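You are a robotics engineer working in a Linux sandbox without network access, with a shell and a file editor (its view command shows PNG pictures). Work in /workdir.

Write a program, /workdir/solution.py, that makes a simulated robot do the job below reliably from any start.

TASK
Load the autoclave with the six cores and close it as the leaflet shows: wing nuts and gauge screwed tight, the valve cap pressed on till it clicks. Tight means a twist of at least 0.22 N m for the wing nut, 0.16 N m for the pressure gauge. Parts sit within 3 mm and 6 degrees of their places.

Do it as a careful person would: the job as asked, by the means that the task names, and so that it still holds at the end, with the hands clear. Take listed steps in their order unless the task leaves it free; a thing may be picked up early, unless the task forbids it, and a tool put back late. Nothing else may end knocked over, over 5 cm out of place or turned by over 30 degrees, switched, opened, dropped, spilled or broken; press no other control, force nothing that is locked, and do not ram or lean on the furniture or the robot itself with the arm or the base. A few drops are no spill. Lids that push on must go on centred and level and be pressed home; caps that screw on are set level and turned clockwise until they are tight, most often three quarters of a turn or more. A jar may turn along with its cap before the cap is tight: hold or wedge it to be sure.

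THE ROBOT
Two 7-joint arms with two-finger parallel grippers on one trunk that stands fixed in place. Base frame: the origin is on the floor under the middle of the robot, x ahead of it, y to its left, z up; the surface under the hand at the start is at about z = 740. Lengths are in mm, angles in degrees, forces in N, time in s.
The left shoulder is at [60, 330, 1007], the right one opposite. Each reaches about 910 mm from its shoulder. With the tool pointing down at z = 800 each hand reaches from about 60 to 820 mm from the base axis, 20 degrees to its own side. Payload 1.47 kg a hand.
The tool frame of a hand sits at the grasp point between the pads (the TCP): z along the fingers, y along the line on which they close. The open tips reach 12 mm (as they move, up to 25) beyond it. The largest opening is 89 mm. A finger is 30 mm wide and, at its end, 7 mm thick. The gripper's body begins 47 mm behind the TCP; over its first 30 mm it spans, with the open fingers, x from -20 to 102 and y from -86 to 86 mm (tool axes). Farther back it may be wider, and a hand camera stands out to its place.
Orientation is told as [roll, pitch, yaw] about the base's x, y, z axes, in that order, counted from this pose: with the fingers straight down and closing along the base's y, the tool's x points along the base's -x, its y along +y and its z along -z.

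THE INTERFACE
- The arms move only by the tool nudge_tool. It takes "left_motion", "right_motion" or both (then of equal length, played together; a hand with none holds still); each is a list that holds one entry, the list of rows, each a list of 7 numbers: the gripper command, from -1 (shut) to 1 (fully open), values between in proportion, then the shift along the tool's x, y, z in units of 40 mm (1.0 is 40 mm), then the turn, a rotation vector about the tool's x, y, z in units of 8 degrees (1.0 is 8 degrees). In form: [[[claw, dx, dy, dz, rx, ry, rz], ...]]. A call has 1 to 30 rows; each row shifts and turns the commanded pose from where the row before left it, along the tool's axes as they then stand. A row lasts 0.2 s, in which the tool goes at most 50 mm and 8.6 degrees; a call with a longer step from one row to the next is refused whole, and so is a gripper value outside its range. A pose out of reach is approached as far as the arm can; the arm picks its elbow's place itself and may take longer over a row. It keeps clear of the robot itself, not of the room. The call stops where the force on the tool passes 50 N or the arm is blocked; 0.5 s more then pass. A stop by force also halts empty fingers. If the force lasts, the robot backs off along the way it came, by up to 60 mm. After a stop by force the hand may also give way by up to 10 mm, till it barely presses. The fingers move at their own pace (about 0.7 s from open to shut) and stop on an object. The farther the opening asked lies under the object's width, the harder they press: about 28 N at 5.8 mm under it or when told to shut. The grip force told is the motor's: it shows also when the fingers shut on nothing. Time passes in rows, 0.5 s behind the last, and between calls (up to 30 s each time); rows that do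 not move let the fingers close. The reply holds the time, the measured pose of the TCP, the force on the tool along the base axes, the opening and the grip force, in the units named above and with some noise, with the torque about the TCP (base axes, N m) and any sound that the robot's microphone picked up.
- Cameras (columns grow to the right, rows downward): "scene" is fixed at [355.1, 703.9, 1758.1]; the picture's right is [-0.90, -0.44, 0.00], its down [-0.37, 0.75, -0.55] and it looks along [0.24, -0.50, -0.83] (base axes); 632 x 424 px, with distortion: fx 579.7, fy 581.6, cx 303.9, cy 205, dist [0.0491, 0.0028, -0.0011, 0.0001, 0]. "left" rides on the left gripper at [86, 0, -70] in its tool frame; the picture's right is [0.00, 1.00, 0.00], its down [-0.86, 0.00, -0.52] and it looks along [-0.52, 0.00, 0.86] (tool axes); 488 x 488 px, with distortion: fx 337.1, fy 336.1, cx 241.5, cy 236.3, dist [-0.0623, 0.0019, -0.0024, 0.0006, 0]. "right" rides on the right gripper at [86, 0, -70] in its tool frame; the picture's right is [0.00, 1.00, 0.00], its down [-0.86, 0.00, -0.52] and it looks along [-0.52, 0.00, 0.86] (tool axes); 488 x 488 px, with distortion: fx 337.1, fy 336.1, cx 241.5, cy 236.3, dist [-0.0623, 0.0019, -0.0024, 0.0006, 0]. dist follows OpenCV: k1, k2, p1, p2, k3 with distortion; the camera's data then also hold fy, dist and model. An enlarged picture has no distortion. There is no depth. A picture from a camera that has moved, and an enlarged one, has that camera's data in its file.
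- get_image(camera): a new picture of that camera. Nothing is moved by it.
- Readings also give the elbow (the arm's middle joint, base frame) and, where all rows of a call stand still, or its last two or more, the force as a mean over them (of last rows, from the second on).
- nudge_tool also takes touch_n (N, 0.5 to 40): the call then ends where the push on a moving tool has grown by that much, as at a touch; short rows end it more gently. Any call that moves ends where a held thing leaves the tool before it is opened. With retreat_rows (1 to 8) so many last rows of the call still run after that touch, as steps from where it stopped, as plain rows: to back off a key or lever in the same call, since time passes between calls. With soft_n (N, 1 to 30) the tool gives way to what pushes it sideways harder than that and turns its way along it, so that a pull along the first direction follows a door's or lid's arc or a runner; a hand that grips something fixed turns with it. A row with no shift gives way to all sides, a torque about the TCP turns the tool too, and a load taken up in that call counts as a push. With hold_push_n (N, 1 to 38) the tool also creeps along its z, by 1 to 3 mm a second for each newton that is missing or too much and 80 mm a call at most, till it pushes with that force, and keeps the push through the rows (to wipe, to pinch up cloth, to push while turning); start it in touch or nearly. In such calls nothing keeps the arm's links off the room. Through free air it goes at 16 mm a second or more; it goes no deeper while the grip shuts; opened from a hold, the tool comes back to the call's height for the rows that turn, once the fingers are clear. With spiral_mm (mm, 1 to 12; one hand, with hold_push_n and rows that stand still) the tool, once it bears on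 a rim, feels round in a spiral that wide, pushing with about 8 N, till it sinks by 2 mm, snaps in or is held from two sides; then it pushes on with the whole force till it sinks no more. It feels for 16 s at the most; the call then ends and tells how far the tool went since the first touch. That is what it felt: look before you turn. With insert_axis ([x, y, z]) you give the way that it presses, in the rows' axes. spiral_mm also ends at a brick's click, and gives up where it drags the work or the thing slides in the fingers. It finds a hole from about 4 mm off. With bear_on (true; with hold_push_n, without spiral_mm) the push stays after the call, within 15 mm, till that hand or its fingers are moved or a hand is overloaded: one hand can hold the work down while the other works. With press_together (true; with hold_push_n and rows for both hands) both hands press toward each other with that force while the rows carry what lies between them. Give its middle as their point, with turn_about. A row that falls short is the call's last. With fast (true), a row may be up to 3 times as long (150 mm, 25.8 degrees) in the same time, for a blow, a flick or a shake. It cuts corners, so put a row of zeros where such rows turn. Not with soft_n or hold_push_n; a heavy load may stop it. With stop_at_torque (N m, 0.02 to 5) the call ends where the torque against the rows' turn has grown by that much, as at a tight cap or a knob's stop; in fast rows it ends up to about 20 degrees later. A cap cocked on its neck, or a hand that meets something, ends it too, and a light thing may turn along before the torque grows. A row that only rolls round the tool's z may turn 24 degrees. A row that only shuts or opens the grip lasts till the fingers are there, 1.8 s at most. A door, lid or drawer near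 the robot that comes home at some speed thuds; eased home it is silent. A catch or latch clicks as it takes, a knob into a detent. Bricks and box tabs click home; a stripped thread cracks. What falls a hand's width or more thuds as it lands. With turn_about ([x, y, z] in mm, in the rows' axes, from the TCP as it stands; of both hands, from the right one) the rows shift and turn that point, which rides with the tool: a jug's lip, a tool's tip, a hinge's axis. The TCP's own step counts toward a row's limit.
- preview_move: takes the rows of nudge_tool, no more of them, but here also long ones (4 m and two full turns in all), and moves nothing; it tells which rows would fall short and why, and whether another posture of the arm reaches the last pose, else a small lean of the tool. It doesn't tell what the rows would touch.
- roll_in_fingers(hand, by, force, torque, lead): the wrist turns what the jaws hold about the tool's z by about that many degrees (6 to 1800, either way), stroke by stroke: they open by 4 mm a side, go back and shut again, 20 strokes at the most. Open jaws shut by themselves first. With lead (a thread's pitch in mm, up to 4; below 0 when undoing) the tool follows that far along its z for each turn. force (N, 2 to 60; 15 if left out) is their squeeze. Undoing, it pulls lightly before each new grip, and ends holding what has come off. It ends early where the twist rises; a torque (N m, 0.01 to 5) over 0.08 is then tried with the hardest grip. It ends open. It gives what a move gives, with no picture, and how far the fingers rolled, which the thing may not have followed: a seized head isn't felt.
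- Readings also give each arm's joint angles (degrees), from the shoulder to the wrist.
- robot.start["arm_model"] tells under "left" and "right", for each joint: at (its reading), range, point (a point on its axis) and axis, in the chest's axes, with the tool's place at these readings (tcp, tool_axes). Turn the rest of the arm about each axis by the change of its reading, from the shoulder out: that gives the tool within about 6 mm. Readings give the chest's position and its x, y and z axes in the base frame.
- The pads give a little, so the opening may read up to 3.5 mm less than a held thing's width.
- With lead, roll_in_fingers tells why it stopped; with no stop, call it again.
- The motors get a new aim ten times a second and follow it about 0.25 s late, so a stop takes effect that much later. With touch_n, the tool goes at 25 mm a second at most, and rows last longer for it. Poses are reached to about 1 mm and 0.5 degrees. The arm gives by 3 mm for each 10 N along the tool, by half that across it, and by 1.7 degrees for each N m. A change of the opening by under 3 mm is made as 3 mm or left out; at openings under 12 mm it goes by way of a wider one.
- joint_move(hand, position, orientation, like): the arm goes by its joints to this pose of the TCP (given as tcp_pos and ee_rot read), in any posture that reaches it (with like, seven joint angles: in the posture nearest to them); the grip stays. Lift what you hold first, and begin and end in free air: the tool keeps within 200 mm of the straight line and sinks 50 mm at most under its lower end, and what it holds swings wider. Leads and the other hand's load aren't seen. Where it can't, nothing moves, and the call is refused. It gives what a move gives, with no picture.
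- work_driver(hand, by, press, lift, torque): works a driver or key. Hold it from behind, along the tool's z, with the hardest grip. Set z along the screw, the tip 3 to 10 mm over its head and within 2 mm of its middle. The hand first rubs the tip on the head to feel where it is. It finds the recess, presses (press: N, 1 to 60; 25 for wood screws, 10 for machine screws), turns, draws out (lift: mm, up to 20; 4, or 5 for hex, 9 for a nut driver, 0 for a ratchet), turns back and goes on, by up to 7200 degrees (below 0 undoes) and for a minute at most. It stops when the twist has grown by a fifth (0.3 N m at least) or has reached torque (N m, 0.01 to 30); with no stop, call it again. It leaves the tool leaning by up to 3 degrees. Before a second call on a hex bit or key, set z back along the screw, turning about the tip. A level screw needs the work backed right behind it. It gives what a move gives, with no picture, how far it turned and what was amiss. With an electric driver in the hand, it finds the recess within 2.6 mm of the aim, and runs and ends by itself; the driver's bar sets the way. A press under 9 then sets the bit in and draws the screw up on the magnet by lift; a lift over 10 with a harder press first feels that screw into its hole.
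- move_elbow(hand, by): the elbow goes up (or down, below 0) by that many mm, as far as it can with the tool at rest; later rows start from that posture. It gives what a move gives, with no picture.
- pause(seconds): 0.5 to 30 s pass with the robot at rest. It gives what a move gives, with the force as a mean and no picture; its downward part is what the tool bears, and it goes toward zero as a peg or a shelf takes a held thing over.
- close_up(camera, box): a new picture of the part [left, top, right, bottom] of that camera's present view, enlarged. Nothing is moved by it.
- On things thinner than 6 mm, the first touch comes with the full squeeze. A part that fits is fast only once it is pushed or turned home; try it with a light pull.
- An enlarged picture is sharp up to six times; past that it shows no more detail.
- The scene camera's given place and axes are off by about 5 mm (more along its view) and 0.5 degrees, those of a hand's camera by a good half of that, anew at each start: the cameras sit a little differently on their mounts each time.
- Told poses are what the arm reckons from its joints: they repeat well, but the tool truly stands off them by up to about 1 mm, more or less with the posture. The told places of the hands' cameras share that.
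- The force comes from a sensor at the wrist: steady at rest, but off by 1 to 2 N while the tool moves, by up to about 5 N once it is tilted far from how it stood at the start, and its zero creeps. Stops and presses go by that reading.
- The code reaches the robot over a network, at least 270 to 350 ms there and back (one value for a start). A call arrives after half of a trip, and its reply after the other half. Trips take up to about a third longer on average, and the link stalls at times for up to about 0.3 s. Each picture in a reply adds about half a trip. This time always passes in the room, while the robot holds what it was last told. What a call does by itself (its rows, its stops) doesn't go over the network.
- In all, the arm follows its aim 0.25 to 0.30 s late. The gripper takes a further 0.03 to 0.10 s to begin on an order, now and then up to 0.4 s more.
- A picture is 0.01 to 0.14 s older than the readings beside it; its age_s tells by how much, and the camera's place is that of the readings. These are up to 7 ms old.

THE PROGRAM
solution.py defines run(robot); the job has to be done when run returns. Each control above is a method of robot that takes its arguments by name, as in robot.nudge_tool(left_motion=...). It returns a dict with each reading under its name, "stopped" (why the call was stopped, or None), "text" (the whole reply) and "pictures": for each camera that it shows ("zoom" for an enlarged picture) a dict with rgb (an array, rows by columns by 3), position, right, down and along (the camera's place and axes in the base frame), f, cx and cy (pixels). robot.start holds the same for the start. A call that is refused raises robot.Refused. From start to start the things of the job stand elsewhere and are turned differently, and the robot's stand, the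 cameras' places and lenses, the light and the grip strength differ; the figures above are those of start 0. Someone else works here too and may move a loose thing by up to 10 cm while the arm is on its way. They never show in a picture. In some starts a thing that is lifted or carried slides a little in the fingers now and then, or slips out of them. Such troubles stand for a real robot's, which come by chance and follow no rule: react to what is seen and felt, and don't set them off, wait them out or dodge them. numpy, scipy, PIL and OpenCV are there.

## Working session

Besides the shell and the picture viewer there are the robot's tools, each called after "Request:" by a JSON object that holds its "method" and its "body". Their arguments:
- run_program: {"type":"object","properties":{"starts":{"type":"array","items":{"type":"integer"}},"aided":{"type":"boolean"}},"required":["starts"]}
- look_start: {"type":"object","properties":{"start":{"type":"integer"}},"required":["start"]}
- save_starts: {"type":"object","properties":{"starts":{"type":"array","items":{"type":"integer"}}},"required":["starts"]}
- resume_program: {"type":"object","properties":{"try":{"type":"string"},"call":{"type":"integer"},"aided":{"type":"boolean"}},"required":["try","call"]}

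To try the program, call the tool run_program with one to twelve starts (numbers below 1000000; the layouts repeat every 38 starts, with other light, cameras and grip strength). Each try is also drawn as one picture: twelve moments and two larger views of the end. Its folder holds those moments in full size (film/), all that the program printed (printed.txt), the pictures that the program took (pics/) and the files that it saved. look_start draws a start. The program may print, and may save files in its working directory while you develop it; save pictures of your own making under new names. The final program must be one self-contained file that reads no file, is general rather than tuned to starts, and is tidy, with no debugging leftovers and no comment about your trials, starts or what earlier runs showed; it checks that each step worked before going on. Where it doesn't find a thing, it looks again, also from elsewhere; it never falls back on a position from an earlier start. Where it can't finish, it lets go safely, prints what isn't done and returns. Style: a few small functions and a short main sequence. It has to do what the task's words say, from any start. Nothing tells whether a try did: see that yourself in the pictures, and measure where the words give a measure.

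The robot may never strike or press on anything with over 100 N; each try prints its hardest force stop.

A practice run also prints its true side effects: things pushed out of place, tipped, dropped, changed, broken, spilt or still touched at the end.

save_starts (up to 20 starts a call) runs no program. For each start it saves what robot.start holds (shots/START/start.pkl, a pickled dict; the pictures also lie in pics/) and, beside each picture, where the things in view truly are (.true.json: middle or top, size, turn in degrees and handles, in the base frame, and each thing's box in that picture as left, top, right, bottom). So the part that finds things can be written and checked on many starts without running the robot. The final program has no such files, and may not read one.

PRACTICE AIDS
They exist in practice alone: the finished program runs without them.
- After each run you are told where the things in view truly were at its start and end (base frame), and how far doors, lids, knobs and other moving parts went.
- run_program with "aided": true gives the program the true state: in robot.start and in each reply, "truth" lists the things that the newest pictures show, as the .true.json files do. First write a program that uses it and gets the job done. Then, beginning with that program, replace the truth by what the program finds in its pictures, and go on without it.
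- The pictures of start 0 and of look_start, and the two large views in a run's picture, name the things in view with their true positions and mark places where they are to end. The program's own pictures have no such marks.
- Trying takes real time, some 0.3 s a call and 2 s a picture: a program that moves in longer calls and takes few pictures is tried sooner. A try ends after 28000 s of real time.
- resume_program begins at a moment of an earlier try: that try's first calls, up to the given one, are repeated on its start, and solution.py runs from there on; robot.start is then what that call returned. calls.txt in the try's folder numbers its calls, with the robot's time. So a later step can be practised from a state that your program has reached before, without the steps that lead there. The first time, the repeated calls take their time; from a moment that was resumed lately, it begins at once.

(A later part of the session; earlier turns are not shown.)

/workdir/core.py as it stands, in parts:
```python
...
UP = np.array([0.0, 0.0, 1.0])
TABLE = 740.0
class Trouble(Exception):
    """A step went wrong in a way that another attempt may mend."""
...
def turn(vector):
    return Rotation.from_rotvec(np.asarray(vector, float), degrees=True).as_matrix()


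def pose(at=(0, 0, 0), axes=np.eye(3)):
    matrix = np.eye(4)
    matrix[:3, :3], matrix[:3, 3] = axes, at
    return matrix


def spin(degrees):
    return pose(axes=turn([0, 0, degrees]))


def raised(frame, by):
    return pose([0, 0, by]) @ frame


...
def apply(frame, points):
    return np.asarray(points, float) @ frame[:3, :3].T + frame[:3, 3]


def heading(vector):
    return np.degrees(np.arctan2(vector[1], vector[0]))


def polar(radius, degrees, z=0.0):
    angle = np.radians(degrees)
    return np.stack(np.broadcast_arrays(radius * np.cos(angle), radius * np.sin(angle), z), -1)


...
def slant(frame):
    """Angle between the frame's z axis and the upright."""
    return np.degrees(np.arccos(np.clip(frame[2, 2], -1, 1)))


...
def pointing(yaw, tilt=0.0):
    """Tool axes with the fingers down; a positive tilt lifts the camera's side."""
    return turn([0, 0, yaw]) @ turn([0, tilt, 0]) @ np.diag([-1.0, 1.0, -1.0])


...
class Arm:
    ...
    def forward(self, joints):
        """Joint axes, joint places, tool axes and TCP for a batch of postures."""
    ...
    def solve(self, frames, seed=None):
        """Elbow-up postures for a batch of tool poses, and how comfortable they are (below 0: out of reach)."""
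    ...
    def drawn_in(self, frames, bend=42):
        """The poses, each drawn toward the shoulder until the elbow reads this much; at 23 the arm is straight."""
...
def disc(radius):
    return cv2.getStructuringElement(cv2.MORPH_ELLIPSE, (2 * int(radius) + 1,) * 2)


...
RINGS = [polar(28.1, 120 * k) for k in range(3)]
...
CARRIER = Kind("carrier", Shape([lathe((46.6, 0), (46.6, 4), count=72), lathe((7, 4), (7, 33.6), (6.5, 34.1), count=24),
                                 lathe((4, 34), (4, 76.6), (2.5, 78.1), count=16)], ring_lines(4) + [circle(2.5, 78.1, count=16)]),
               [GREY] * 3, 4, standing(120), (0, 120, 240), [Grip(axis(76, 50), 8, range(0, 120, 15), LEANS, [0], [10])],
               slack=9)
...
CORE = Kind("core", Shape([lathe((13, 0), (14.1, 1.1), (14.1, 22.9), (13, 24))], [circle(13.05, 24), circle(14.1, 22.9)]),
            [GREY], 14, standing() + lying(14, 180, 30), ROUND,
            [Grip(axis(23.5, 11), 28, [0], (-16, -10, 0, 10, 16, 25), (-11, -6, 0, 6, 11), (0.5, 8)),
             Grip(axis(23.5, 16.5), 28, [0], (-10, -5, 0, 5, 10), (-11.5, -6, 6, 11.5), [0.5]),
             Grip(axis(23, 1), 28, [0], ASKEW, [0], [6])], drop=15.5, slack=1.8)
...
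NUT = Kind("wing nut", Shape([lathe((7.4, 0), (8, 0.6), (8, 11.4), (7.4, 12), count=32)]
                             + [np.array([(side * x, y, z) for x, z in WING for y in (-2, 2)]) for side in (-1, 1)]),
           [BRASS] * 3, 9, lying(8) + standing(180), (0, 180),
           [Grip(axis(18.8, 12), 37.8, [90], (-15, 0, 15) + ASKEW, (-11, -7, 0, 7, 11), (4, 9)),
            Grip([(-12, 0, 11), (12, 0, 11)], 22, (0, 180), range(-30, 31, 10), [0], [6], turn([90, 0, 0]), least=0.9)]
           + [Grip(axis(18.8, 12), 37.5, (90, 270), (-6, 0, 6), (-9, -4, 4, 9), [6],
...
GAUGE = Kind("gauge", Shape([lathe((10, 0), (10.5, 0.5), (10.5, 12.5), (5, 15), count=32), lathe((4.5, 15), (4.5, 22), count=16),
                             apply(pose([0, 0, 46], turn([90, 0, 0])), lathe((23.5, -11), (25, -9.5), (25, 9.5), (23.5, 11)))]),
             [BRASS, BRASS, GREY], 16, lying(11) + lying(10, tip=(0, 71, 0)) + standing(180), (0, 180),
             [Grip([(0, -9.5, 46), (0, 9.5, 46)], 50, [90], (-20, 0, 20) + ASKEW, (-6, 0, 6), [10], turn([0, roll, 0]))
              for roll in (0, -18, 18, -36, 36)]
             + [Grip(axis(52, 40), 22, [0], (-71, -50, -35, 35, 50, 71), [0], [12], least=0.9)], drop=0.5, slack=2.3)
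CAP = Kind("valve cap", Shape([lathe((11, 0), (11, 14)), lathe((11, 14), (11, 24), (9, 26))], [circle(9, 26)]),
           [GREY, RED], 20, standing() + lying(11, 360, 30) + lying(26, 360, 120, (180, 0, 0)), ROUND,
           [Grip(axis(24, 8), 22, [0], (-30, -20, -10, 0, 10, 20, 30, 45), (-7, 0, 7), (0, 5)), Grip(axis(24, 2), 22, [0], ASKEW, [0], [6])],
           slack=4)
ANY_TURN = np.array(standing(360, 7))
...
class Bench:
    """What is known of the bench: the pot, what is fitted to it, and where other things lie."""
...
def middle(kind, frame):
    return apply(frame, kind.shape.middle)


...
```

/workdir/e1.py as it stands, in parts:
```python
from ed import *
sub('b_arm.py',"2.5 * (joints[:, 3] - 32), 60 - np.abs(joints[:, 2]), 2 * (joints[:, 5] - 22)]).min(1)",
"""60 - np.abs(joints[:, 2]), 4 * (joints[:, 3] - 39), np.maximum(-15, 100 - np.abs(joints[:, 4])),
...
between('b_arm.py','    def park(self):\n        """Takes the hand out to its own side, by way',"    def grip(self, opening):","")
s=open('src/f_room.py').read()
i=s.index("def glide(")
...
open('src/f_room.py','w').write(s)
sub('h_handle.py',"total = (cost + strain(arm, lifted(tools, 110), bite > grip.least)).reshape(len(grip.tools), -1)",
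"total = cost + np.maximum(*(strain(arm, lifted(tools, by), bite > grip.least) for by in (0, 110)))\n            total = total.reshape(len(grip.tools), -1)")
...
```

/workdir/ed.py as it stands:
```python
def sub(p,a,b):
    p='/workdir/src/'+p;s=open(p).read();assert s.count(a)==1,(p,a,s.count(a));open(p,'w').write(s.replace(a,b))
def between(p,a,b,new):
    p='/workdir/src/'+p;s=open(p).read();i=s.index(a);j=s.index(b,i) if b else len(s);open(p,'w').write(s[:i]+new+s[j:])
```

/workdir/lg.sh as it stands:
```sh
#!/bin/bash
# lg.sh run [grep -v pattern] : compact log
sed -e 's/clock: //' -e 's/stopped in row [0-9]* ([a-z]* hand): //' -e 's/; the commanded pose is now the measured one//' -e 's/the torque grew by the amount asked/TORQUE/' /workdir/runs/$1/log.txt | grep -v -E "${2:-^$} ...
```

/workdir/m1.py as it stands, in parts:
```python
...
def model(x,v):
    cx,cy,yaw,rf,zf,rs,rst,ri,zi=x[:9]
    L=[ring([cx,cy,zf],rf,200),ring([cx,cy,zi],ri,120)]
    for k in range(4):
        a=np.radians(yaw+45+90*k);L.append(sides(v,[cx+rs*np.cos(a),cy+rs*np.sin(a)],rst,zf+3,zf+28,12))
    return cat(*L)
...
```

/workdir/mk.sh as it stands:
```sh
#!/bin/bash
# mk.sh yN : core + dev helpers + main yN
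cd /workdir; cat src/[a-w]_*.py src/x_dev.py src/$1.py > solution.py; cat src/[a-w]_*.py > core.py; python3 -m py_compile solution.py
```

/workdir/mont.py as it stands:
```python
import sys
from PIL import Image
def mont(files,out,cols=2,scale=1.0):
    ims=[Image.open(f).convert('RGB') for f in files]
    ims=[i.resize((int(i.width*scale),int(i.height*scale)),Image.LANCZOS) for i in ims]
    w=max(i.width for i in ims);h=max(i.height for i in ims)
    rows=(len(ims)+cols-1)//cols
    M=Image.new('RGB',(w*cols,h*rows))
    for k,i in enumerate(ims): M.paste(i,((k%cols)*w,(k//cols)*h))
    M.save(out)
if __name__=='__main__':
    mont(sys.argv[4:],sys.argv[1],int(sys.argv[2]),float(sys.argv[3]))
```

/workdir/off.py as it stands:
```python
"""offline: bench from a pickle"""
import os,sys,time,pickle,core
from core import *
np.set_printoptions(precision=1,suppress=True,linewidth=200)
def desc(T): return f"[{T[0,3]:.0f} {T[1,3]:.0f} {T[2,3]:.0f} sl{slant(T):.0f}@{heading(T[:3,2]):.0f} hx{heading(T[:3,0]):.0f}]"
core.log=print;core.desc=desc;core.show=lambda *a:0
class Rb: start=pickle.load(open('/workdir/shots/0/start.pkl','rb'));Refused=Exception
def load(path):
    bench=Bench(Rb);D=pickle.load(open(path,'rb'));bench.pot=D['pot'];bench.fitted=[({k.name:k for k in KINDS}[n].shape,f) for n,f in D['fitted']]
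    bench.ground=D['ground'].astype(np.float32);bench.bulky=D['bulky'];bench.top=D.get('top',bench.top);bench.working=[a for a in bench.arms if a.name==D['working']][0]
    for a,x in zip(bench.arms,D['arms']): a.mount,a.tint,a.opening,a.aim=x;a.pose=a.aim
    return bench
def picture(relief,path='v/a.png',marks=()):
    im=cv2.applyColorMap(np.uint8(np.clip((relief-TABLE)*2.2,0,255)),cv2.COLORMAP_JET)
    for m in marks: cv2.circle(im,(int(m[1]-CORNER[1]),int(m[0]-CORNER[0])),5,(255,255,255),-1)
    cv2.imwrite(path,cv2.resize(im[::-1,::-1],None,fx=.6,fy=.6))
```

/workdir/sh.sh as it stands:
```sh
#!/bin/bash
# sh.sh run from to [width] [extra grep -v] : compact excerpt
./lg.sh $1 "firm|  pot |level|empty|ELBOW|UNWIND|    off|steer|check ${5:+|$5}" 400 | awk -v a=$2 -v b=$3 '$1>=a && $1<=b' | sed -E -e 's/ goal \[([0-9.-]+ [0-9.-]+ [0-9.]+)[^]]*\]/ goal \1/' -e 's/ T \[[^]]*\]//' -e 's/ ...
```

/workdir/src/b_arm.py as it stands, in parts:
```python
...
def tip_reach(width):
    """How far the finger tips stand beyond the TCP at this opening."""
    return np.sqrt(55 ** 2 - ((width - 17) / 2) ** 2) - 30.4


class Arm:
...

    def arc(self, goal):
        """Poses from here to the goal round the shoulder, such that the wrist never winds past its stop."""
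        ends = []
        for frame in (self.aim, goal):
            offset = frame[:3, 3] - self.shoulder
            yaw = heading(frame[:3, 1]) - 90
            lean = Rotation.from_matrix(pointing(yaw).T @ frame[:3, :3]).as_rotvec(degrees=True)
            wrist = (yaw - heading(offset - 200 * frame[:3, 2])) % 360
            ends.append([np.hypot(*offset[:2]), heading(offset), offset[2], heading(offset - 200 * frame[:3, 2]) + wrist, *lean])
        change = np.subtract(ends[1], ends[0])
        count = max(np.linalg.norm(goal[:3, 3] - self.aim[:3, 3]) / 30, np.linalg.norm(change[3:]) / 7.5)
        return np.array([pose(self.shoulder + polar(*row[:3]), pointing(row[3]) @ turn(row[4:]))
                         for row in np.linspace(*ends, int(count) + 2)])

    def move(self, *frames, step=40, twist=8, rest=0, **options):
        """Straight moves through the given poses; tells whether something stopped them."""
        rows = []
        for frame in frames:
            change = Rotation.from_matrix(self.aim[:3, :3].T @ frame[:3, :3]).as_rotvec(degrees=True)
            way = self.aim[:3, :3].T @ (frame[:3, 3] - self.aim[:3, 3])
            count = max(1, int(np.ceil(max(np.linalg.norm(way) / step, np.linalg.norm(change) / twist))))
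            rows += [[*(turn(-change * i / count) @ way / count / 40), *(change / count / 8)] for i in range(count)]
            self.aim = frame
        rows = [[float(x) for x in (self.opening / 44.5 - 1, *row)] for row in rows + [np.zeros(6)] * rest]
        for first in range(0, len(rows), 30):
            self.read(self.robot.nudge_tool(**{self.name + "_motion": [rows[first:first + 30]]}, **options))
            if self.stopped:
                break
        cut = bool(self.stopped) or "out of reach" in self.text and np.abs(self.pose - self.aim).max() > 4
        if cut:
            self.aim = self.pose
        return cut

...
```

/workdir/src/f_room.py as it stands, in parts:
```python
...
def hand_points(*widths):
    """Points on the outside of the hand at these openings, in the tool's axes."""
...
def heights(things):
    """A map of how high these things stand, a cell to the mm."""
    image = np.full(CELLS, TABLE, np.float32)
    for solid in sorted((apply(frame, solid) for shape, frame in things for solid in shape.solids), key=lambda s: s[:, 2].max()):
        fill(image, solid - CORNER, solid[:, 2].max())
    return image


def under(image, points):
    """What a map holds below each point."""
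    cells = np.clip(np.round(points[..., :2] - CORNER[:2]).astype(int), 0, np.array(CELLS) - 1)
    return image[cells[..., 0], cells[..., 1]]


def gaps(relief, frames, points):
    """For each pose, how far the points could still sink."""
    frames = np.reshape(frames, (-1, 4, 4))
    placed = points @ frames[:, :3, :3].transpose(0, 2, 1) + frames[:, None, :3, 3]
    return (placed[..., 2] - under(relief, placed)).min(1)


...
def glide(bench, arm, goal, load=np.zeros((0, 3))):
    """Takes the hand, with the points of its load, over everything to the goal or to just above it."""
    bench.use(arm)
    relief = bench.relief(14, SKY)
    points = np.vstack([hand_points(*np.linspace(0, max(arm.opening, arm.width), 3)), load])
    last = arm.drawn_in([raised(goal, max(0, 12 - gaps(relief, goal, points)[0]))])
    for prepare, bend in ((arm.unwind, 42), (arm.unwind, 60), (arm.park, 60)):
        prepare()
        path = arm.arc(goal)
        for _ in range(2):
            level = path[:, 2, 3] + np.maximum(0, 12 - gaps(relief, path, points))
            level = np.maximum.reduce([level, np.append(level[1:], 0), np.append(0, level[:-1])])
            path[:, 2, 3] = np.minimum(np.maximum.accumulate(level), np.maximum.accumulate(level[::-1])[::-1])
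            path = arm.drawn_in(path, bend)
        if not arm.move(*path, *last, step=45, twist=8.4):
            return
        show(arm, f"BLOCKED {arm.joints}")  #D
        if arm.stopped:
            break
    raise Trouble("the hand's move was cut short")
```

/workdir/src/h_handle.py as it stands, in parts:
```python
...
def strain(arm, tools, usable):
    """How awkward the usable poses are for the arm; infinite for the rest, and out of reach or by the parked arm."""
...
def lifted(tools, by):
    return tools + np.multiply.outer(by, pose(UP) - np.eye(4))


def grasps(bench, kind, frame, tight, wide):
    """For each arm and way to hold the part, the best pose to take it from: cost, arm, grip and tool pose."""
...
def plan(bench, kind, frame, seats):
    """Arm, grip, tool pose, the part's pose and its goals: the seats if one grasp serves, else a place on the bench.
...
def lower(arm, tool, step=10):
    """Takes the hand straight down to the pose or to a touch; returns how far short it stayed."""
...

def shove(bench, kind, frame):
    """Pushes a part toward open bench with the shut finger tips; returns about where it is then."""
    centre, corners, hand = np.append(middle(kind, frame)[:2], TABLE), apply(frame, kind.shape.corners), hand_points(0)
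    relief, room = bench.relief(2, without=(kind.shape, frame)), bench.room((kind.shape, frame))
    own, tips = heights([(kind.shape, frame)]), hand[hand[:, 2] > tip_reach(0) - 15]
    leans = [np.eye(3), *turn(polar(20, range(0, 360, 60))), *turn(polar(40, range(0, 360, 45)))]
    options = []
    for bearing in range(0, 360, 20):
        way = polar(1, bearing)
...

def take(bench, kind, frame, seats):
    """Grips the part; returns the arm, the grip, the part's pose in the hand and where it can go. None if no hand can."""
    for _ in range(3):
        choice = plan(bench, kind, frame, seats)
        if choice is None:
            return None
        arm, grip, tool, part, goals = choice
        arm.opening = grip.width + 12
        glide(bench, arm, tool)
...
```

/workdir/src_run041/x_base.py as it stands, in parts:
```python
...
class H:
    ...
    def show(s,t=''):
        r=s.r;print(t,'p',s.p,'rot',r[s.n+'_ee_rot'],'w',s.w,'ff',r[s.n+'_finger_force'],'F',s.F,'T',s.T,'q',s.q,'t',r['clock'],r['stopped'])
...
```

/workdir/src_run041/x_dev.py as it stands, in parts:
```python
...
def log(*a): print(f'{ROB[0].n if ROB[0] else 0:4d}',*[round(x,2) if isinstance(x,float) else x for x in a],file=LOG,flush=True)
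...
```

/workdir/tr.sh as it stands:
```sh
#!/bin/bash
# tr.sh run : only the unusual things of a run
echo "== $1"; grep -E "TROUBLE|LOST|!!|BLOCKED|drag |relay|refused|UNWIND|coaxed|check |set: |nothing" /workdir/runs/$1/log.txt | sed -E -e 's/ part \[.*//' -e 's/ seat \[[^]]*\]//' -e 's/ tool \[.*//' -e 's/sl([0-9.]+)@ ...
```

```bash
cd /workdir && cat > d2.py <<'EOF'
from off import *
import glob,re
b=load(sorted(glob.glob('runs/046_start2/bench*.pkl'))[-1]);arm=b.arms[0]
print(arm.model['range'].tolist())
def arc2(self,goal):
    ends=self.solve([self.aim,goal])[0]
    count=max(np.linalg.norm(goal[:3,3]-self.aim[:3,3])/30,np.abs(ends[1]-ends[0]).max()/7.5)
    _,_,axes,places=self.forward(np.linspace(*ends,int(count)+2))
    return np.array([self.aim,*map(pose,places[1:-1],axes[1:-1]),goal])
def follow(arm,path):
    q=arm.solve(path[0])[0][0];out=[]
    for f in path: q=arm.solve(f,q)[0][0];out.append(q)
    return np.array(out)
rng=np.random.default_rng(0);res=[]
def rnd(tilts):
    while True:
        f=pose([rng.uniform(350,800),rng.uniform(-100,450),rng.uniform(770,900)],pointing(rng.uniform(0,360),rng.choice(tilts)))
        if min(arm.solve([f,raised(f,110)])[1])>0: return f
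for i in range(60):
    a=rnd([0,10,-10,35,-35,55,-55]);g=rnd([35,-35,55,-55,63,-63]);arm.aim=a;r=[]
    for fn in (Arm.arc,arc2):
        p=fn(arm,g);p[:,2,3]=np.maximum(p[:,2,3],900);p=arm.drawn_in(p);Q=follow(arm,p)
        r+=[Q[:,5].min(),np.abs(Q[-1]-arm.solve(p[-1])[0][0]).max(),(180-np.array([slant(f) for f in p])).max(),len(p)]
    res.append(r)
res=np.array(res);print(res[(res[:,0]<12)|(res[:,4]<18)|(res[:,5]>30)|(res[:,6]>68)]);print(res.mean(0))
EOF
python3 d2.py
```

```text
[[-175.0, 175.0], [-116.0, 118.0], [-175.0, 175.0], [-3.0, 181.0], [-175.0, 175.0], [-95.0, 178.0], [-175.0, 175.0]]
[[ -0.9  10.9  63.   30.   52.2   1.1  63.   31. ]
 [-77.1 240.   63.   27.   75.5   1.   63.   37. ]
 [  8.2   0.   63.   35.   51.2   1.5  63.   36. ]
 [ -0.1   4.3  63.   28.   48.5   1.6  63.   28. ]
 [-68.9 252.8  63.   14.   57.4   1.   63.   37. ]
 [-91.7 189.1  63.   27.   53.8   0.2  63.   34. ]]
[40.8 13.9 53.7 19.6 54.7  0.7 53.8 17.6]
```

```bash
cd /workdir && cat > /tmp/e5.py <<'EOF'
from ed import *
between('b_arm.py','    def arc(self, goal):','    def move(self','''    def arc(self, goal):
        """Poses from here to the goal with all joints turning evenly, so that the wrist neither flips nor meets its stop."""
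        ends = self.solve([self.aim, goal])[0]
        count = max(np.linalg.norm(goal[:3, 3] - self.aim[:3, 3]) / 30, np.abs(ends[1] - ends[0]).max() / 7.5)
        _, _, axes, places = self.forward(np.linspace(*ends, int(count) + 2))
        return np.array([self.aim, *map(pose, places[1:-1], axes[1:-1]), goal])

''')
sub('f_room.py','''        prepare()
        path = arm.arc(goal)
''','''        if bend > 42 or len(arm.arc(last[0])) > 4:
            prepare()
        path = arm.arc(goal)
''')
between('h_handle.py','def shove(bench, kind, frame):','def take(bench','''def pushes(kind, frame, way, relief):
    """Poses from which the shut hand can move a part this way, and how far down its side the tips then bear.

    Below 0 they stand on top of it.
    """
    centre, bearing, hand = np.append(middle(kind, frame)[:2], TABLE), heading(way), hand_points(0)
    own, tips = heights([(kind.shape, frame)]), hand[hand[:, 2] > tip_reach(0) - 15]
    back = np.max((centre - apply(frame, kind.shape.corners)) @ way)
    leans = [np.eye(3), *turn(polar(20, range(0, 360, 60))), *turn(polar(40, range(0, 360, 45)))]
    behind = [pose(centre - (back + gap) * way + polar(aside, bearing + 90), lean @ pointing(bearing + yaw))
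              for lean, yaw, gap, aside in product(leans, (90, 270), (12, 26), (0, -9, 9, -18, 18))]
    on_top = [pose(centre, pointing(yaw, tilt)) @ pose([15 * np.sign(tilt), 0, 0])
              for yaw, tilt in product(range(0, 360, 10), (-45, -25, 0, 25, 45, 55, 65))]
    tools = np.array(behind + on_top) @ pose([0, 0, -tip_reach(0)])
    clear = [gaps(relief, pose(by * way) @ tools, hand) for by in range(0, int(back) + 76, 15)]
    tools = lifted(tools, 2 - np.min(clear + [gaps(cv2.dilate(own, disc(3)), tools, hand)], axis=0))
    bite = -gaps(cv2.erode(own, disc(1)), pose((back + 15) * way) @ tools, tips)
    usable = (bite > 2.5) | (gaps(cv2.erode(own, disc(3)), tools, tips) < 3)
    return tools[usable], np.where(bite > 2.5, np.minimum(bite, 14), -25)[usable]


def shove(bench, kind, frame):
    """Moves a part toward open bench with the shut finger tips; returns about where it is then."""
    relief, room = bench.relief(2, without=(kind.shape, frame)), bench.room((kind.shape, frame))
    centre, options = middle(kind, frame), []
    for way in polar(1, range(0, 360, 20)):
        track = centre + np.outer([12, 30, 50, 75], way)
        uphill = under(relief, track).max() > apply(frame, kind.shape.corners)[:, 2].min() + 5
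        if uphill or not under(room, track[-1]) or centre[0] + 120 * way[0] < min(centre[0], bench.pot[0, 3] - 190):
            continue
        tools, bites = pushes(kind, frame, way, relief)
        for arm in bench.arms:
            costs = sum(strain(arm, pose(shift) @ tools, True) for shift in (0 * way, 70 * way, 100 * UP)) - bites / 4
            costs += np.linalg.norm(centre + 55 * way - arm.shoulder) / 40 - np.minimum(under(room, track), 90).sum() / 50
            options += zip(costs + 2 * bench.doubt * bench.dice.random(), [arm] * len(tools), tools, bites, [way] * len(tools))
    cost, arm, tool, bite, way = min(options, key=lambda option: option[0], default=[np.inf] * 5)
    if not np.isfinite(cost):
        raise Trouble(f"the {kind.name} lies where no hand can take it")
    log("shove", kind.name, round(cost, 2), arm.name, desc(tool), way, bite)  #D
    arm.opening = 0
    glide(bench, arm, tool)
    lower(arm, tool if bite > 0 else raised(tool, -8))
    manner = {"touch_n": 12} if bite > 0 else {"hold_push_n": 5, "insert_axis": (-arm.aim[2, :3]).tolist()}
    arm.move(pose(75 * way) @ arm.aim, step=3, **manner)
    show(arm, "  shoved")  #D
    arm.move(pose(40 * UP - 7 * way) @ arm.aim, step=10)
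    return pose(50 * way) @ frame


''')
EOF
python3 /tmp/e5.py; ./mk.sh y9; cat > d1.py <<'EOF'
from off import *
b=load('runs/046_start1/bench397.pkl');core.glide=lambda *a:None;core.lower=lambda *a:9;Arm.move=lambda *a,**k:0
for p in ([771.7,-18.5],[758,-36],[760,-60],[790,-40]):
    t=time.time();fr=pose([*p,740])
    for hop in range(3):
        try: fr=shove(b,CORE,fr)
        except Trouble as e: print(e);break
        if plan(b,CORE,fr,b.pot@pose(RINGS[2]-43*UP)@ANY_TURN): break
    print(time.time()-t)
EOF
python3 d1.py
```

```text
shove core 25.58 left [770 -8 792 sl125@-80 hx-80] [0.2 1.  0. ] -25.0
plan core left cost 3.88 of 12 direct tool [773 44 776 sl155@-60 hx-60] in part [16 0 36 sl155@180 hx-180]
3.817136764526367
the core lies where no hand can take it
1.0033235549926758
the core lies where no hand can take it
0.967907190322876
shove core 27.03 left [788 -34 794 sl135@-70 hx-70] [0.2 1.  0. ] -25.0
plan core left cost 5.62 of 6 direct tool [790 24 770 sl155@-60 hx-60] in part [17 0 30 sl155@180 hx-180]
2.9557173252105713
```

```bash
cd /workdir && python3 - <<'EOF'
import json,glob,numpy as np
for s in range(20):
    T={}
    for f in glob.glob(f'shots/{s}/pics/*.true.json'):
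        d=json.load(open(f));d=d if isinstance(d,list) else d.get('things',d)
        for t in d:
            c=t.get('centre') or t.get('middle') or t.get('top');T[(t['name'],tuple(c))]=t
    if s==0: print(sorted({k[0] for k in T}))
    pots={0:(547,59),1:(647,-41),2:(497,9),3:(597,9),4:(597,9),11:(647,-41)}
    far=[(k[0][-6:],k[1][:2],round(min(np.hypot(k[1][0]-60,k[1][1]-y) for y in(330,-330)))) for k in T if k[1][2]>735 and k[1][2]<800]
    print(s,len(T),pots.get(s,''),[f for f in far if f[2]>735])
EOF
```

```text
['autoclave lid', 'concrete core', 'core shelf', 'lower carrier', 'red seal', 'thick washer', 'wing nut']
0 16 (547, 59) [('e core', (764.0, 63.0), 753)]
1 16 (647, -41) [('e core', (772.0, -18.0), 777), ('ve lid', (810.0, -171.0), 767)]
2 16 (497, 9) []
3 16 (597, 9) []
4 16 (597, 9) []
5 16  []
6 16  [('e core', (800.0, 79.0), 781), ('e core', (777.0, 16.0), 783)]
7 16  []
8 16  []
9 16  []
10 16  []
11 16 (647, -41) [('arrier', (773.0, 127.0), 741), ('ve lid', (836.0, -158.0), 795)]
12 16  [('e core', (735.0, 18.0), 744)]
13 16  []
14 16  [('ve lid', (796.0, -282.0), 738)]
15 16  [('d seal', (800.0, 386.0), 742)]
16 16  [('arrier', (787.0, 174.0), 744), ('ve lid', (766.0, -105.0), 741)]
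17 16  [('arrier', (743.0, 12.0), 753)]
18 16  []
19 16  []
```

```bash
cd /workdir && cat > d3.py <<'EOF'
from off import *
core.glide=lambda *a:None;core.lower=lambda *a:9;Arm.move=lambda *a,**k:0;L=[];core.log=lambda *a:L.append(a)
kind={'core':CORE,'nut':NUT,'cap':CAP,'gauge':GAUGE}[sys.argv[1]];rng=np.random.default_rng(1)
for py in map(int,sys.argv[2:]):
  for dx,dy in ((122,-20),(122,10),(122,45),(150,-15),(150,25),(175,0)):
    b=Bench(Rb);b.ground[:]=TABLE;b.pot=pose([647,py,840]);b.fitted=[(CARRIER.shape,pose(-80*UP))]
    rest=np.eye(4) if kind in (CORE,CAP) else spin(rng.uniform(0,360))@kind.rests[0]
    fr=pose([647+dx,py+dy,740]-apply(rest,kind.shape.middle)*[1,1,0])@rest;out=[]
    for hop in range(4):
        if plan(b,kind,fr,b.pot@pose(RINGS[2]-76*UP if kind is CORE else 50*UP)@ANY_TURN): out.append('ok');break
        try: fr=shove(b,kind,fr);out.append(f'{"push" if L[-1][-1]>0 else "TOP"}{L[-1][3][0]} {L[-1][4][-22:]} {heading(L[-1][5]):.0f}')
        except Trouble as e: out.append('FAIL');break
    print(py,dx,dy,' | '.join(out),flush=True)
EOF
python3 d3.py core -91 -41 > /tmp/o1 & python3 d3.py core 9 59 109 > /tmp/o2; wait; cat /tmp/o1 /tmp/o2
```

```text
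-91 122 -20 ok
-91 122 10 ok
-91 122 45 ok
-91 150 -15 ok
-91 150 25 ok
-91 175 0 ok
-41 122 -20 ok
-41 122 10 FAIL
-41 122 45 ok
-41 150 -15 pushr 98 785 sl140@45 hx-33] 60 | ok
-41 150 25 ok
-41 175 0 ok
9 122 -20 FAIL
9 122 10 FAIL
9 122 45 ok
9 150 -15 pushr 48 785 sl140@45 hx-33] 60 | ok
9 150 25 ok
9 175 0 ok
59 122 -20 FAIL
59 122 10 ok
59 122 45 ok
59 150 -15 ok
59 150 25 ok
59 175 0 ok
109 122 -20 ok
109 122 10 ok
109 122 45 ok
109 150 -15 ok
109 150 25 ok
109 175 0 ok
```

```bash
cd /workdir && cat > d1.py <<'EOF'
from off import *
for py,dx,dy in ((-41,122,10),(9,122,-20),(9,122,10),(9,122,-8),(59,122,-20),(-41,125,22)):
    b=Bench(Rb);b.ground[:]=TABLE;b.pot=pose([647,py,840]);fr=pose([647+dx,py+dy,740]);R=b.relief(2);print('--',py,dx,dy)
    for name,w,z,sh in (('grip',28,16.75,(-13,-11,-6,0,6,11,13)),('top',0,26,(0,8,15,20,24,-8,-15,-20))):
        P=list(product(range(0,360,5),(-24,-20,-16,-13,-10,10,13,16,18,20,22,25,30),sh))
        tools=np.array([pose(fr[:3,3]+z*UP,pointing(y,t))@pose([s,0,-tip_reach(w)]) for y,t,s in P]);hand=hand_points(w,w+12*(w>0))
        g=gaps(R,tools,hand);ok=np.flatnonzero(g>0)
        E=np.array([a.solve(tools[ok])[1] for a in b.arms]).max(0)
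        print(name,[(P[ok[i]],round(E[i])) for i in np.argsort(-E)[:4]])
EOF
python3 d1.py
```

```text
-- -41 122 10
grip [((190, 10, -6), -3), ((205, 13, 11), -16), ((200, 13, 11), -17), ((210, 13, 11), -19)]
top [((190, 18, 8), 45), ((175, 22, 20), 44), ((195, 18, 8), 44), ((205, 18, 15), 44)]
-- 9 122 -20
grip [((35, 13, -13), -99), ((35, 16, -13), -99), ((35, 16, -6), -99), ((35, 18, -13), -99)]
top [((195, 20, 15), 43), ((185, 22, 20), 43), ((190, 22, 24), 42), ((195, 22, 24), 40)]
-- 9 122 10
grip [((155, 13, 11), -64), ((160, 13, 11), -64), ((165, 13, 11), -65), ((355, 13, -11), -99)]
top [((170, 20, 15), 43), ((155, 20, 20), 43), ((160, 20, 20), 43), ((165, 20, 20), 43)]
-- 9 122 -8
grip [((0, 10, -13), -99), ((0, 10, -11), -99), ((0, 10, -6), -99), ((0, 10, 0), -99)]
top [((170, 22, 20), 42), ((155, 20, 15), 41), ((195, 22, 20), 41), ((160, 20, 15), 40)]
-- 59 122 -20
grip [((145, 13, 11), -4), ((140, 13, 11), -11), ((140, 13, 13), -24), ((305, 22, 13), -99)]
top [((165, 16, 0), 47), ((160, 16, 0), 46), ((160, 18, 15), 45), ((155, 18, 15), 45)]
-- -41 125 22
grip [((200, 16, 13), 3), ((180, 16, 13), -29), ((200, 13, 6), -41), ((195, 13, 6), -50)]
top [((205, 16, 0), 43), ((205, 18, 8), 43), ((200, 16, 0), 43), ((200, 18, 8), 43)]
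```

```bash
cd /workdir && cat > /tmp/e6.py <<'EOF'
from ed import *
sub('h_handle.py','''    leans = [np.eye(3), *turn(polar(20, range(0, 360, 60))), *turn(polar(40, range(0, 360, 45)))]
''','''    leans = [np.eye(3)] + [turn(polar(lean, side)) for lean, side in product((15, 24, 40), range(0, 360, 45))]
''')
sub('h_handle.py','(-45, -25, 0, 25, 45, 55, 65))]','(-45, -25, 0, 14, 19, 30, 45, 55, 65))]')
EOF
python3 /tmp/e6.py; ./mk.sh y9; python3 d3.py core -41 59 > /tmp/o1 & python3 d3.py core 9 > /tmp/o2; python3 d3.py nut 9 >> /tmp/o2; wait; cat /tmp/o1 /tmp/o2 | grep -v -E "^[-0-9 ]+ok"
```

```text
-41 122 10 TOPr -30 794 sl161@10 hx10] -80 | pushr -109 787 sl165@45 hx9] 100 | TOPr -30 794 sl161@10 hx10] -80 | pushr -109 787 sl165@45 hx9] 100
-41 150 -15 pushr 90 788 sl156@45 hx-12] 80 | ok
59 122 -20 TOPl 6 794 sl161@-30 hx-30] 60 | ok
9 122 -20 FAIL
9 122 10 TOPl 7 794 sl161@-20 hx-20] 60 | ok
9 150 -15 pushr 48 785 sl140@45 hx-33] 60 | ok
9 122 -20 FAIL
9 122 10 FAIL
9 122 45 pushl 39 771 sl140@-90 hx-8] 80 | ok
9 150 -15 TOPl 0 786 sl135@-70 hx-70] 80 | pushl 28 773 sl140@-45 hx17] 100 | pushl 73 771 sl156@-45 hx-8] 80 | pushl 123 771 sl156@-0 hx32] 120
9 150 25 pushl 14 767 sl140@-45 hx33] 120 | pushl 49 768 sl156@-45 hx31] 120 | ok
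```

```bash
cd /workdir && cat > /tmp/e7.py <<'EOF'
from ed import *
between('h_handle.py','def pushes(kind','def take(bench','''def pushes(kind, frame, way, relief):
    """Poses from which the shut hand can move a part this way, and how far down its side the tips then bear.

    Below 0 they stand on top of it.
    """
    centre, bearing, hand = np.append(middle(kind, frame)[:2], TABLE), heading(way), hand_points(0)
    own, tips = heights([(kind.shape, frame)]), hand[hand[:, 2] > tip_reach(0) - 15]
    back = np.max((centre - apply(frame, kind.shape.corners)) @ polar(1, bearing))
    leans = [np.eye(3)] + [turn(polar(lean, side)) for lean, side in product((15, 24, 40), range(0, 360, 45))]
    behind = [pose(centre - polar(back + gap, bearing) + polar(aside, bearing + 90), lean @ pointing(bearing + yaw))
              for lean, yaw, gap, aside in product(leans, (90, 270), (12, 26), (0, -9, 9, -18, 18))]
    on_top = [pose(centre, pointing(yaw, tilt)) @ pose([shift * np.sign(tilt), 0, 0])
              for yaw, tilt, shift in product(range(0, 360, 10), (-45, -25, 0, 14, 19, 30, 45, 55, 65), (15, 21))]
    tools = np.array(behind + on_top) @ pose([0, 0, -tip_reach(0)])
    clear = [gaps(relief, pose(share * way) @ tools, hand) for share in np.linspace(0, 1, 6)]
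    tools = lifted(tools, 2 - np.min(clear + [gaps(cv2.dilate(own, disc(3)), tools, hand)], axis=0))
    bite = -gaps(cv2.erode(own, disc(1)), pose(polar(back + 15, bearing)) @ tools, tips)
    usable = (bite > 2.5) | (gaps(cv2.erode(own, disc(3)), tools, tips) < 3)
    return tools[usable], np.where(bite > 2.5, np.minimum(bite, 14), -25)[usable]


def shove(bench, kind, frame):
    """Moves a part toward open bench with the shut finger tips; returns about where it is then."""
    relief, room = bench.relief(2, without=(kind.shape, frame)), bench.room((kind.shape, frame))
    centre, options = middle(kind, frame), []
    for way in polar(np.tile([75, 40], 18), range(0, 360, 10)):
        track = centre + np.outer(np.linspace(0.2, 1, 9), way)
        uphill = under(relief, track).max() > apply(frame, kind.shape.corners)[:, 2].min() + 5
        if uphill or not under(room, track[-1]) or centre[0] + 1.6 * way[0] < min(centre[0], bench.pot[0, 3] - 190):
            continue
        tools, bites = pushes(kind, frame, way, relief)
        gain = min(under(room, track[-1]), 90) / 12 + np.linalg.norm(way) / 15 - 2 * bench.doubt * bench.dice.random()
        gain += 10 * bool(grasps(bench, kind, pose(0.7 * way) @ frame, relief, relief))
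        for arm in bench.arms:
            costs = sum(strain(arm, pose(shift) @ tools, True) for shift in (0 * way, way, 100 * UP)) - bites / 4
            costs += np.linalg.norm(centre + way - arm.shoulder) / 40 - gain
            options += zip(costs, [arm] * len(tools), tools, bites, [way] * len(tools))
    cost, arm, tool, bite, way = min(options, key=lambda option: option[0], default=[np.inf] * 5)
    if not np.isfinite(cost):
        raise Trouble(f"the {kind.name} lies where no hand can take it")
    log("shove", kind.name, round(cost, 2), arm.name, desc(tool), way, bite)  #D
    arm.opening = 0
    glide(bench, arm, tool)
    lower(arm, tool if bite > 0 else raised(tool, -8))
    manner = {"touch_n": 12} if bite > 0 else {"hold_push_n": 5, "insert_axis": (-arm.aim[2, :3]).tolist()}
    arm.move(pose(way) @ arm.aim, step=3, **manner)
    show(arm, "  shoved")  #D
    arm.move(pose(40 * UP - 0.1 * way) @ arm.aim, step=10)
    return pose(0.8 * way) @ frame


''')
EOF
python3 /tmp/e7.py; ./mk.sh y9; sed -i "s/{heading(L\[-1\]\[5\]):.0f}/{heading(L[-1][5]):.0f}\/{np.linalg.norm(L[-1][5]):.0f}/" d3.py; time (python3 d3.py core -41 59 9 > /tmp/o1 & python3 d3.py nut 9 > /tmp/o2; python3 d3.py gauge 9 >> /tmp/o2; wait); cat /tmp/o1 /tmp/o2 | grep -v -E "^[-0-9 ]+ok"
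```

```text
-41 122 10 TOPr -27 794 sl161@20 hx20] -90/40 | ok
-41 150 -15 pushr 98 785 sl140@45 hx-33] 60/75 | ok
59 122 -20 TOPl 6 794 sl161@-30 hx-30] 60/75 | ok
9 122 -20 pushr 45 786 sl140@90 hx-16] 70/40 | TOPl 5 794 sl135@-80 hx-80] 80/75 | ok
9 122 10 TOPl 7 794 sl161@-20 hx-20] 60/75 | ok
9 150 -15 pushr 48 785 sl140@45 hx-33] 60/75 | ok
9 122 -20 FAIL
9 122 10 pushl 73 768 sl140@-90 hx-0] -90/40 | FAIL
9 122 45 pushl 39 771 sl140@-90 hx-8] 80/75 | ok
9 150 -15 TOPl 4 784 sl125@-70 hx-70] 50/40 | ok
9 150 25 TOPl 3 786 sl150@-50 hx-50] 60/75 | ok
9 122 -20 TOPr -26 788 sl115@80 hx80] 50/40 | TOPl 4 790 sl125@-70 hx-70] 60/75 | ok
9 122 10 pushl 97 765 sl140@-90 hx-0] -90/40 | TOPr -28 788 sl115@80 hx80] 50/40 | TOPl 2 790 sl125@-70 hx-70] 60/75 | ok
9 122 45 pushl 07 767 sl165@-45 hx40] -50/40 | pushl 94 767 sl165@-45 hx40] -50/40 | ok
9 150 -15 TOPl 0 792 sl135@-70 hx-70] 80/75 | ok
9 150 25 pushl 89 767 sl156@-45 hx40] -50/40 | ok
real	4m56.571s
user	8m21.137s
sys	0m22.906s
```

```bash
cd /workdir && for s in 3 0 4 11; do ./tr.sh 046_start$s 150 | grep -v UNWIND; done
```

```text
== 046_start3
259 TROUBLE the jaws have missed the shelf
406 !! heard: thud
406 BLOCKED [ 1.8 4.6 15.2 133.6 -0.9 31.9 -4.5] left [518.1 188.5 862.4 sl170.0] clock: 756.1 heard: thud stopped in row 20 (left hand): the held thi
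407 TROUBLE the hand's move was cut short
418 check core [-13.2 -25.5 -51.7 sl0.1] 0.56
  tries: 17.3 18.4 2.3
718 plan wing nut right cost 0.0 of 84 relay 510.0 175.0 sl90
729 BLOCKED [ 23.6 31.1 26.1 96.7 -16.1 55.9 -58.9] right [471.9 85.9 856.3 sl179.8] clock: 1362.1 stopped in row 4 (right hand): the held thing left 
730 TROUBLE the hand's move was cut short
741 check wing nut [48.5 49.2 27.4 sl0.3] 0.3
764 plan wing nut left cost 0.29 of 14 relay 510.0 175.0 sl90
793 plan wing nut right cost 3.46 of 26 relay 510.0 175.0 sl0
805 BLOCKED [ 35.6 60. 27.8 45.8 -14.3 84. -82. ] right [491.3 187.4 863.7 sl168.6] clock: 1533.2 stopped in row 6 (right hand): the held thing left t
806 TROUBLE the hand's move was cut short
817 check wing nut [50.7 45.9 21.8 sl0.2] 0.34
888 plan wing nut right cost 0.48 of 8 relay 510.0 190.0 sl90
919 plan wing nut left cost 2.64 of 38 relay 435.0 85.0 sl0
936 refused [330.0 480.0 1020.0 sl180.0] [-86.4 -0.4 148.3 125.7 -61.5 83.3 122.2] it found no way there; nothing moved
938 refused [330.0 480.0 1020.0 sl180.0] [-90. 1.9 133.8 124.7 -51.9 92.7 92.3] it found no way there; nothing moved
940 refused [330.0 480.0 1020.0 sl180.0] [-93.7 4.4 122.6 123.5 -44.4 100.8 70.2] it found no way there; nothing moved
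942 refused [330.0 480.0 1020.0 sl180.0] [-102. 7. 119.2 122.7 -38.4 106.5 55.2] it found no way there; nothing moved
944 refused [330.0 480.0 1020.0 sl180.0] [-104.3 9.4 113.3 121.7 -33.8 110.9 45.3] it found no way there; nothing moved
946 refused [330.0 480.0 1020.0 sl180.0] [-108.2 11.6 111.3 121.3 -30.2 113.4 39.5] it found no way there; nothing moved
948 refused [330.0 480.0 1020.0 sl180.0] [-109.5 13.9 108.9 120.6 -27.5 115.5 36.7] it found no way there; nothing moved
950 refused [330.0 480.0 1020.0 sl180.0] [-111.2 14.7 107.8 120.2 -25. 116.2 34.7] it found no way there; nothing moved
952 refused [330.0 480.0 1020.0 sl180.0] [-111.8 15.4 106.3 119.6 -23.2 116.8 34. ] it found no way there; nothing moved
954 refused [330.0 480.0 1020.0 sl180.0] [-112.6 16.4 106.2 119.5 -22.1 116.9 34.2] it found no way there; nothing moved
976 plan wing nut right cost 2.52 of 40 relay 435.0 115.0 sl0
983 TROUBLE something is in the way of the wing nut
995 check wing nut [49.3 46.6 21.8 sl0.1] 0.34
1002 plan wing nut right cost 2.75 of 40 relay 435.0 85.0 sl0
1009 TROUBLE something is in the way of the wing nut
1021 check wing nut [48.7 50.2 27.5 sl0.1] 0.35
1028 plan wing nut right cost 2.63 of 36 relay 435.0 100.0 sl0
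1036 TROUBLE something is in the way of the wing nut
1048 check wing nut [49.6 46.9 24.2 sl0.2] 0.34
1055 plan wing nut right cost 2.62 of 44 relay 435.0 100.0 sl0
1063 TROUBLE something is in the way of the wing nut
1075 check wing nut [49.5 46.8 22.7 sl0.1] 0.34
1082 plan wing nut right cost 3.87 of 40 relay 435.0 115.0 sl0
1090 TROUBLE something is in the way of the wing nut
1102 check wing nut [47.0 42.6 22.9 sl0.1] 0.32
1109 plan wing nut right cost 2.91 of 32 relay 435.0 145.0 sl0
1116 TROUBLE something is in the way of the wing nut
1128 check wing nut [49.6 46.9 23.3 sl0.2] 0.32
1135 plan wing nut right cost 3.89 of 36 relay 435.0 100.0 sl0
1142 TROUBLE something is in the way of the wing nut
1154 check wing nut [48.2 49.4 27.4 sl0.1] 0.3
1161 plan wing nut right cost 3.33 of 40 relay 435.0 85.0 sl0
1168 TROUBLE something is in the way of the wing nut
1180 check wing nut [50.4 46.0 21.1 sl0.3] 0.31
1187 plan wing nut right cost 2.54 of 32 relay 435.0 100.0 sl0
  tries: -1.1 0.0
  tries: 8.4 8.5 8.2 8.8 8.7 1.8
1796 plan gauge right cost 0.49 of 97 relay 525.0 190.0 sl90
  tries: 0.6 0.1
  tries: 12.0 13.3 0.9
1945 !! heard: snap
== 046_start0
152 check core [28.0 -0.5 -76.0 sl0.1] 0.63
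258 BLOCKED [ -0.7 12.1 16. 110.1 -4. 58.1 -35.4] left [563.6 202.4 922.0 sl179.9] clock: 438.6 stopped in row 4 (left hand): the held thing left the 
259 TROUBLE the hand's move was cut short
  tries: 3.2 1.1
  tries: 18.1 18.5 4.1
  tries: 17.5 19.0 6.6
793 TROUBLE the wing nut did not come up
806 check wing nut [-49.4 43.5 24.8 sl0.1] 0.21
932 plan wing nut right cost 1.53 of 198 relay 390.0 25.0 sl0
  tries: 1.0 -0.6
  tries: 4.3 4.1 4.2 4.1 3.9 4.2 3.9 -0.6
1338 BLOCKED [ 10.6 48. 6.3 66. 16.8 67. -96.9] left [692.1 91.2 861.7 sl159.9] clock: 2703.6 stopped in row 4 (left hand): the held thing left the to
1339 TROUBLE the hand's move was cut short
1350 check valve cap [-1.2 -35.3 27.4 sl0.2] 0.12
1356 plan valve cap left cost 0.37 of 4 relay 540.0 265.0 sl90
1392 refused [330.0 480.0 1020.0 sl180.0] [ 75.9 10.4 -35. 127.8 106.9 -54. -52.5] it found no way there; nothing moved
1394 refused [330.0 480.0 1020.0 sl180.0] [ 64.5 -1.5 -42.4 129.9 80. -19.2 -40. ] it found no way there; nothing moved
1411 !! heard: snap
1421 check valve cap [0.3 -36.3 21.5 sl0.4] 0.57
== 046_start4
  tries: 17.5 17.8 3.8
913 plan wing nut right cost 1.75 of 83 relay 525.0 -440.0 sl0
  tries: 5.5 6.2 1.0
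1357 inspect gauge [543.05 79.97 775.5 ] nothing
1371 plan gauge right cost 0.89 of 61 relay 525.0 190.0 sl90
  tries: -0.3 4.7 1.0
1500 !! heard: snap
== 046_start11
158 TROUBLE no hand gets there
169 TROUBLE no hand gets there
180 TROUBLE no hand gets there
  tries: 45.6 48.6 0.9
349 TROUBLE the jaws have missed the core
360 check core [28.6 -0.7 -52.3 sl0.0] 0.46
412 inspect core [408.06 136.36 754. ] nothing
  tries: 18.1 17.8 5.0
695 check washer [-46.7 -46.8 14.8 sl0.2] 0.63
814 plan wing nut right cost 1.38 of 2 relay 480.0 100.0 sl90
848 TROUBLE the wing nut does not go into its place
859 check wing nut [49.4 46.6 23.6 sl0.1] 0.22
877 refused [330.0 480.0 1020.0 sl180.0] [ 148.5 67.8 -103.7 149.1 41.4 22.5 29.6] it found no way there; nothing moved
879 refused [330.0 480.0 1020.0 sl180.0] [ 127.5 54. -117.6 134.3 21.4 63.2 15.9] it found no way there; nothing moved
881 refused [330.0 480.0 1020.0 sl180.0] [ 105.6 35.2 -114.2 121.1 9.4 88.7 8.4] it found no way there; nothing moved
883 refused [330.0 480.0 1020.0 sl180.0] [ 89.3 17.8 -106.9 114.3 4.7 102.2 4.3] it found no way there; nothing moved
885 refused [330.0 480.0 1020.0 sl180.0] [ 83. 9.8 -107.7 113.3 7. 106.1 -2.4] it found no way there; nothing moved
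887 refused [330.0 480.0 1020.0 sl180.0] [ 80.6 10.1 -112.5 114.4 12.2 107. -11.1] it found no way there; nothing moved
889 refused [330.0 480.0 1020.0 sl180.0] [ 78.3 8.8 -114.6 115.2 14.7 108.1 -15.5] it found no way there; nothing moved
891 refused [330.0 480.0 1020.0 sl180.0] [ 76.6 8.4 -115.8 115.8 16.5 109.1 -18.5] it found no way there; nothing moved
1046 inspect wing nut [ 824.07 -425.2 748. ] nothing
  tries: 5.8 6.2 0.2
1448 plan gauge right cost 0.47 of 40 relay 480.0 -95.0 sl90
  tries: -0.5 4.0 4.7 4.3 4.5 4.6 4.4 4.5 -2.3
1550 check gauge [-1.1 1.0 40.8 sl0.6] 0.32
1552 !! heard: thud
1554 inspect gauge [647.16 -40.78 919.79] nothing
1557 inspect gauge [ 586.76 -721.35 775.5 ] nothing
1560 inspect gauge [ 852.76 -211.35 775.5 ] nothing
1565 inspect gauge [702.06 30.36 775.5 ] nothing
  tries: 4.0 4.3 -0.6
  tries: 12.3 13.1 0.2
1741 !! heard: snap
```

```bash
cd /workdir && ./sh.sh 046_start3 915 1012 200 "refused|STAGE|inspect"; ./sh.sh 046_start3 1184 1215 200 "refused|STAGE|inspect"; rm -f v/a.png; ls runs/046_start3/{0976,1002,1187}_look* runs/046_start3/09[78]*hover* | tr '\n' ' '; python3 mont.py v/a.png 3 0.65 runs/046_start3/0976_look_wingnut.jpg runs/046_start3/097[7-9]_hover* runs/046_start3/1187_look_wingnut.jpg
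```

```text
 919 fit [511.9 185.2 747.0 sl90.8@-157 hx-66.7] 0.84
 919 plan wing nut left cost 2.64 of 38 relay [435.0 85.0 740.0 sl0.0@0 hx0.0] tool [490.2 173.4 765.5 sl172.5@107 hx-156.9] in part [3.0 -18.7 24.4 sl90.0@98 hx49.0]
 922 hover [512.4 184.7 746.9 sl90.1@-157 hx-67.2] 0.75
 926 miss [0.4 0.29 1. ]
 928 shut left [492.4 171.8 767.3 sl172.8@105 hx-157.2] err [ 1.8 -1.21 2.8 ] w 38.0 F [-0.54 -1.59 5.26] 1845.8
 933 in hand [-23.4 1.6 19.3 sl92.6@-4 hx87.0] 0.76
 958 in hand [-23.2 2.2 19.3 sl92.5@-2 hx88.2] 0.74
 961 miss [-0.65 0.89 1.15]
 963 miss [-0.15 0.19 2.85]
 963 set: rise -3.0 gap -0.1 part [434.9 85.2 743.2 sl27.0@30 hx-60.0] goal 435.0 85.0 743.4 left [431.4 80.7 772.9 sl119.0@42 hx26.6] w 38.0 F [ 0.3 -0.3 0.9] 1911.8 TOUCH
 976 fit [452.1 124.6 746.9 sl89.2@-88 hx1.9] 0.79
 976 plan wing nut right cost 2.52 of 40 relay [435.0 115.0 740.0 sl0.0@0 hx0.0] tool [455.5 105.5 766.0 sl171.3@-173 hx-87.9] in part [3.0 -18.7 19.4 sl90.0@98 hx49.8]
 981 hover [451.8 126.1 747.1 sl89.2@-88 hx2.0] 0.79
 983 miss [ 0.25 0.42 14.31]
 983 down right [455.5 107.5 780.4 sl171.0@-173 hx-87.8] w 49.8 F [-0.4 1.5 1.7] 1957.3 TOUCH
 983 TROUBLE something is in the way of the wing nut
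1002 fit [452.1 124.5 747.1 sl89.1@-88 hx2.0] 0.86
1002 plan wing nut right cost 2.75 of 40 relay [435.0 85.0 740.0 sl0.0@0 hx0.0] tool [455.6 105.5 766.1 sl171.0@-172 hx-87.7] in part [3.0 -18.7 19.4 sl90.0@98 hx52.0]
1007 hover [452.0 126.2 747.2 sl89.1@-88 hx2.1] 0.83
1009 miss [-1.45 0.84 13.72]
1009 down right [454.1 108.0 779.9 sl171.0@-171 hx-87.6] w 49.8 F [-0.9 2.1 3.1] 2016.9 TOUCH
1009 TROUBLE something is in the way of the wing nut
1187 fit [452.2 124.5 746.7 sl89.1@-88 hx1.8] 0.78
1187 plan wing nut right cost 2.54 of 32 relay [435.0 100.0 740.0 sl0.0@0 hx0.0] tool [455.5 105.5 766.0 sl171.3@-172 hx-87.9] in part [3.1 -18.9 19.4 sl90.0@98 hx59.4]
1192 hover [451.8 126.3 746.8 sl89.1@-88 hx2.0] 0.83
1196 miss [0.67 0.78 1.36]
1198 shut right [457.8 108.1 768.0 sl171.6@-177 hx-88.0] err [2.57 0.78 3.22] w 38.0 F [1.09 1.59 5.86] 2441.4
1202 in hand [-19.1 0.5 21.6 sl90.6@-3 hx87.5] 0.77
1205 miss [0.52 0.34 0.63]
1207 miss [0.62 0.14 1.86]
1207 set: rise -3.0 gap -1.1 part [435.7 100.1 742.3 sl26.7@-30 hx-119.9] goal 435.0 100.0 743.4 right [425.0 101.7 769.0 sl117.0@-19 hx-35.2] err [0.62 0.14 1.86] w 38.0 F [0.6 1.8 3.5] 2462.9
runs/046_start3/0976_look_wingnut.jpg runs/046_start3/0981_hover_wingnut.jpg runs/046_start3/1002_look_wingnut.jpg runs/046_start3/1187_look_wingnut.jpg Traceback (most recent call last):
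  File "/workdir/mont.py", line 12, in <module>
    mont(sys.argv[4:],sys.argv[1],int(sys.argv[2]),float(sys.argv[3]))
    ~~~~^^^^^^^^^^^^^^^^^^^^^^^^^^^^^^^^^^^^^^^^^^^^^^^^^^^^^^^^^^^^^^
  File "/workdir/mont.py", line 4, in mont
    ims=[Image.open(f).convert('RGB') for f in files]
         ~~~~~~~~~~^^^
    fp = builtins.open(filename, "rb")
FileNotFoundError: [Errno 2] No such file or directory: 'runs/046_start3/097[7-9]_hover*'
```

View /workdir/v/a.png

```text
The path /workdir/v/a.png does not exist. Please provide a valid path.
```

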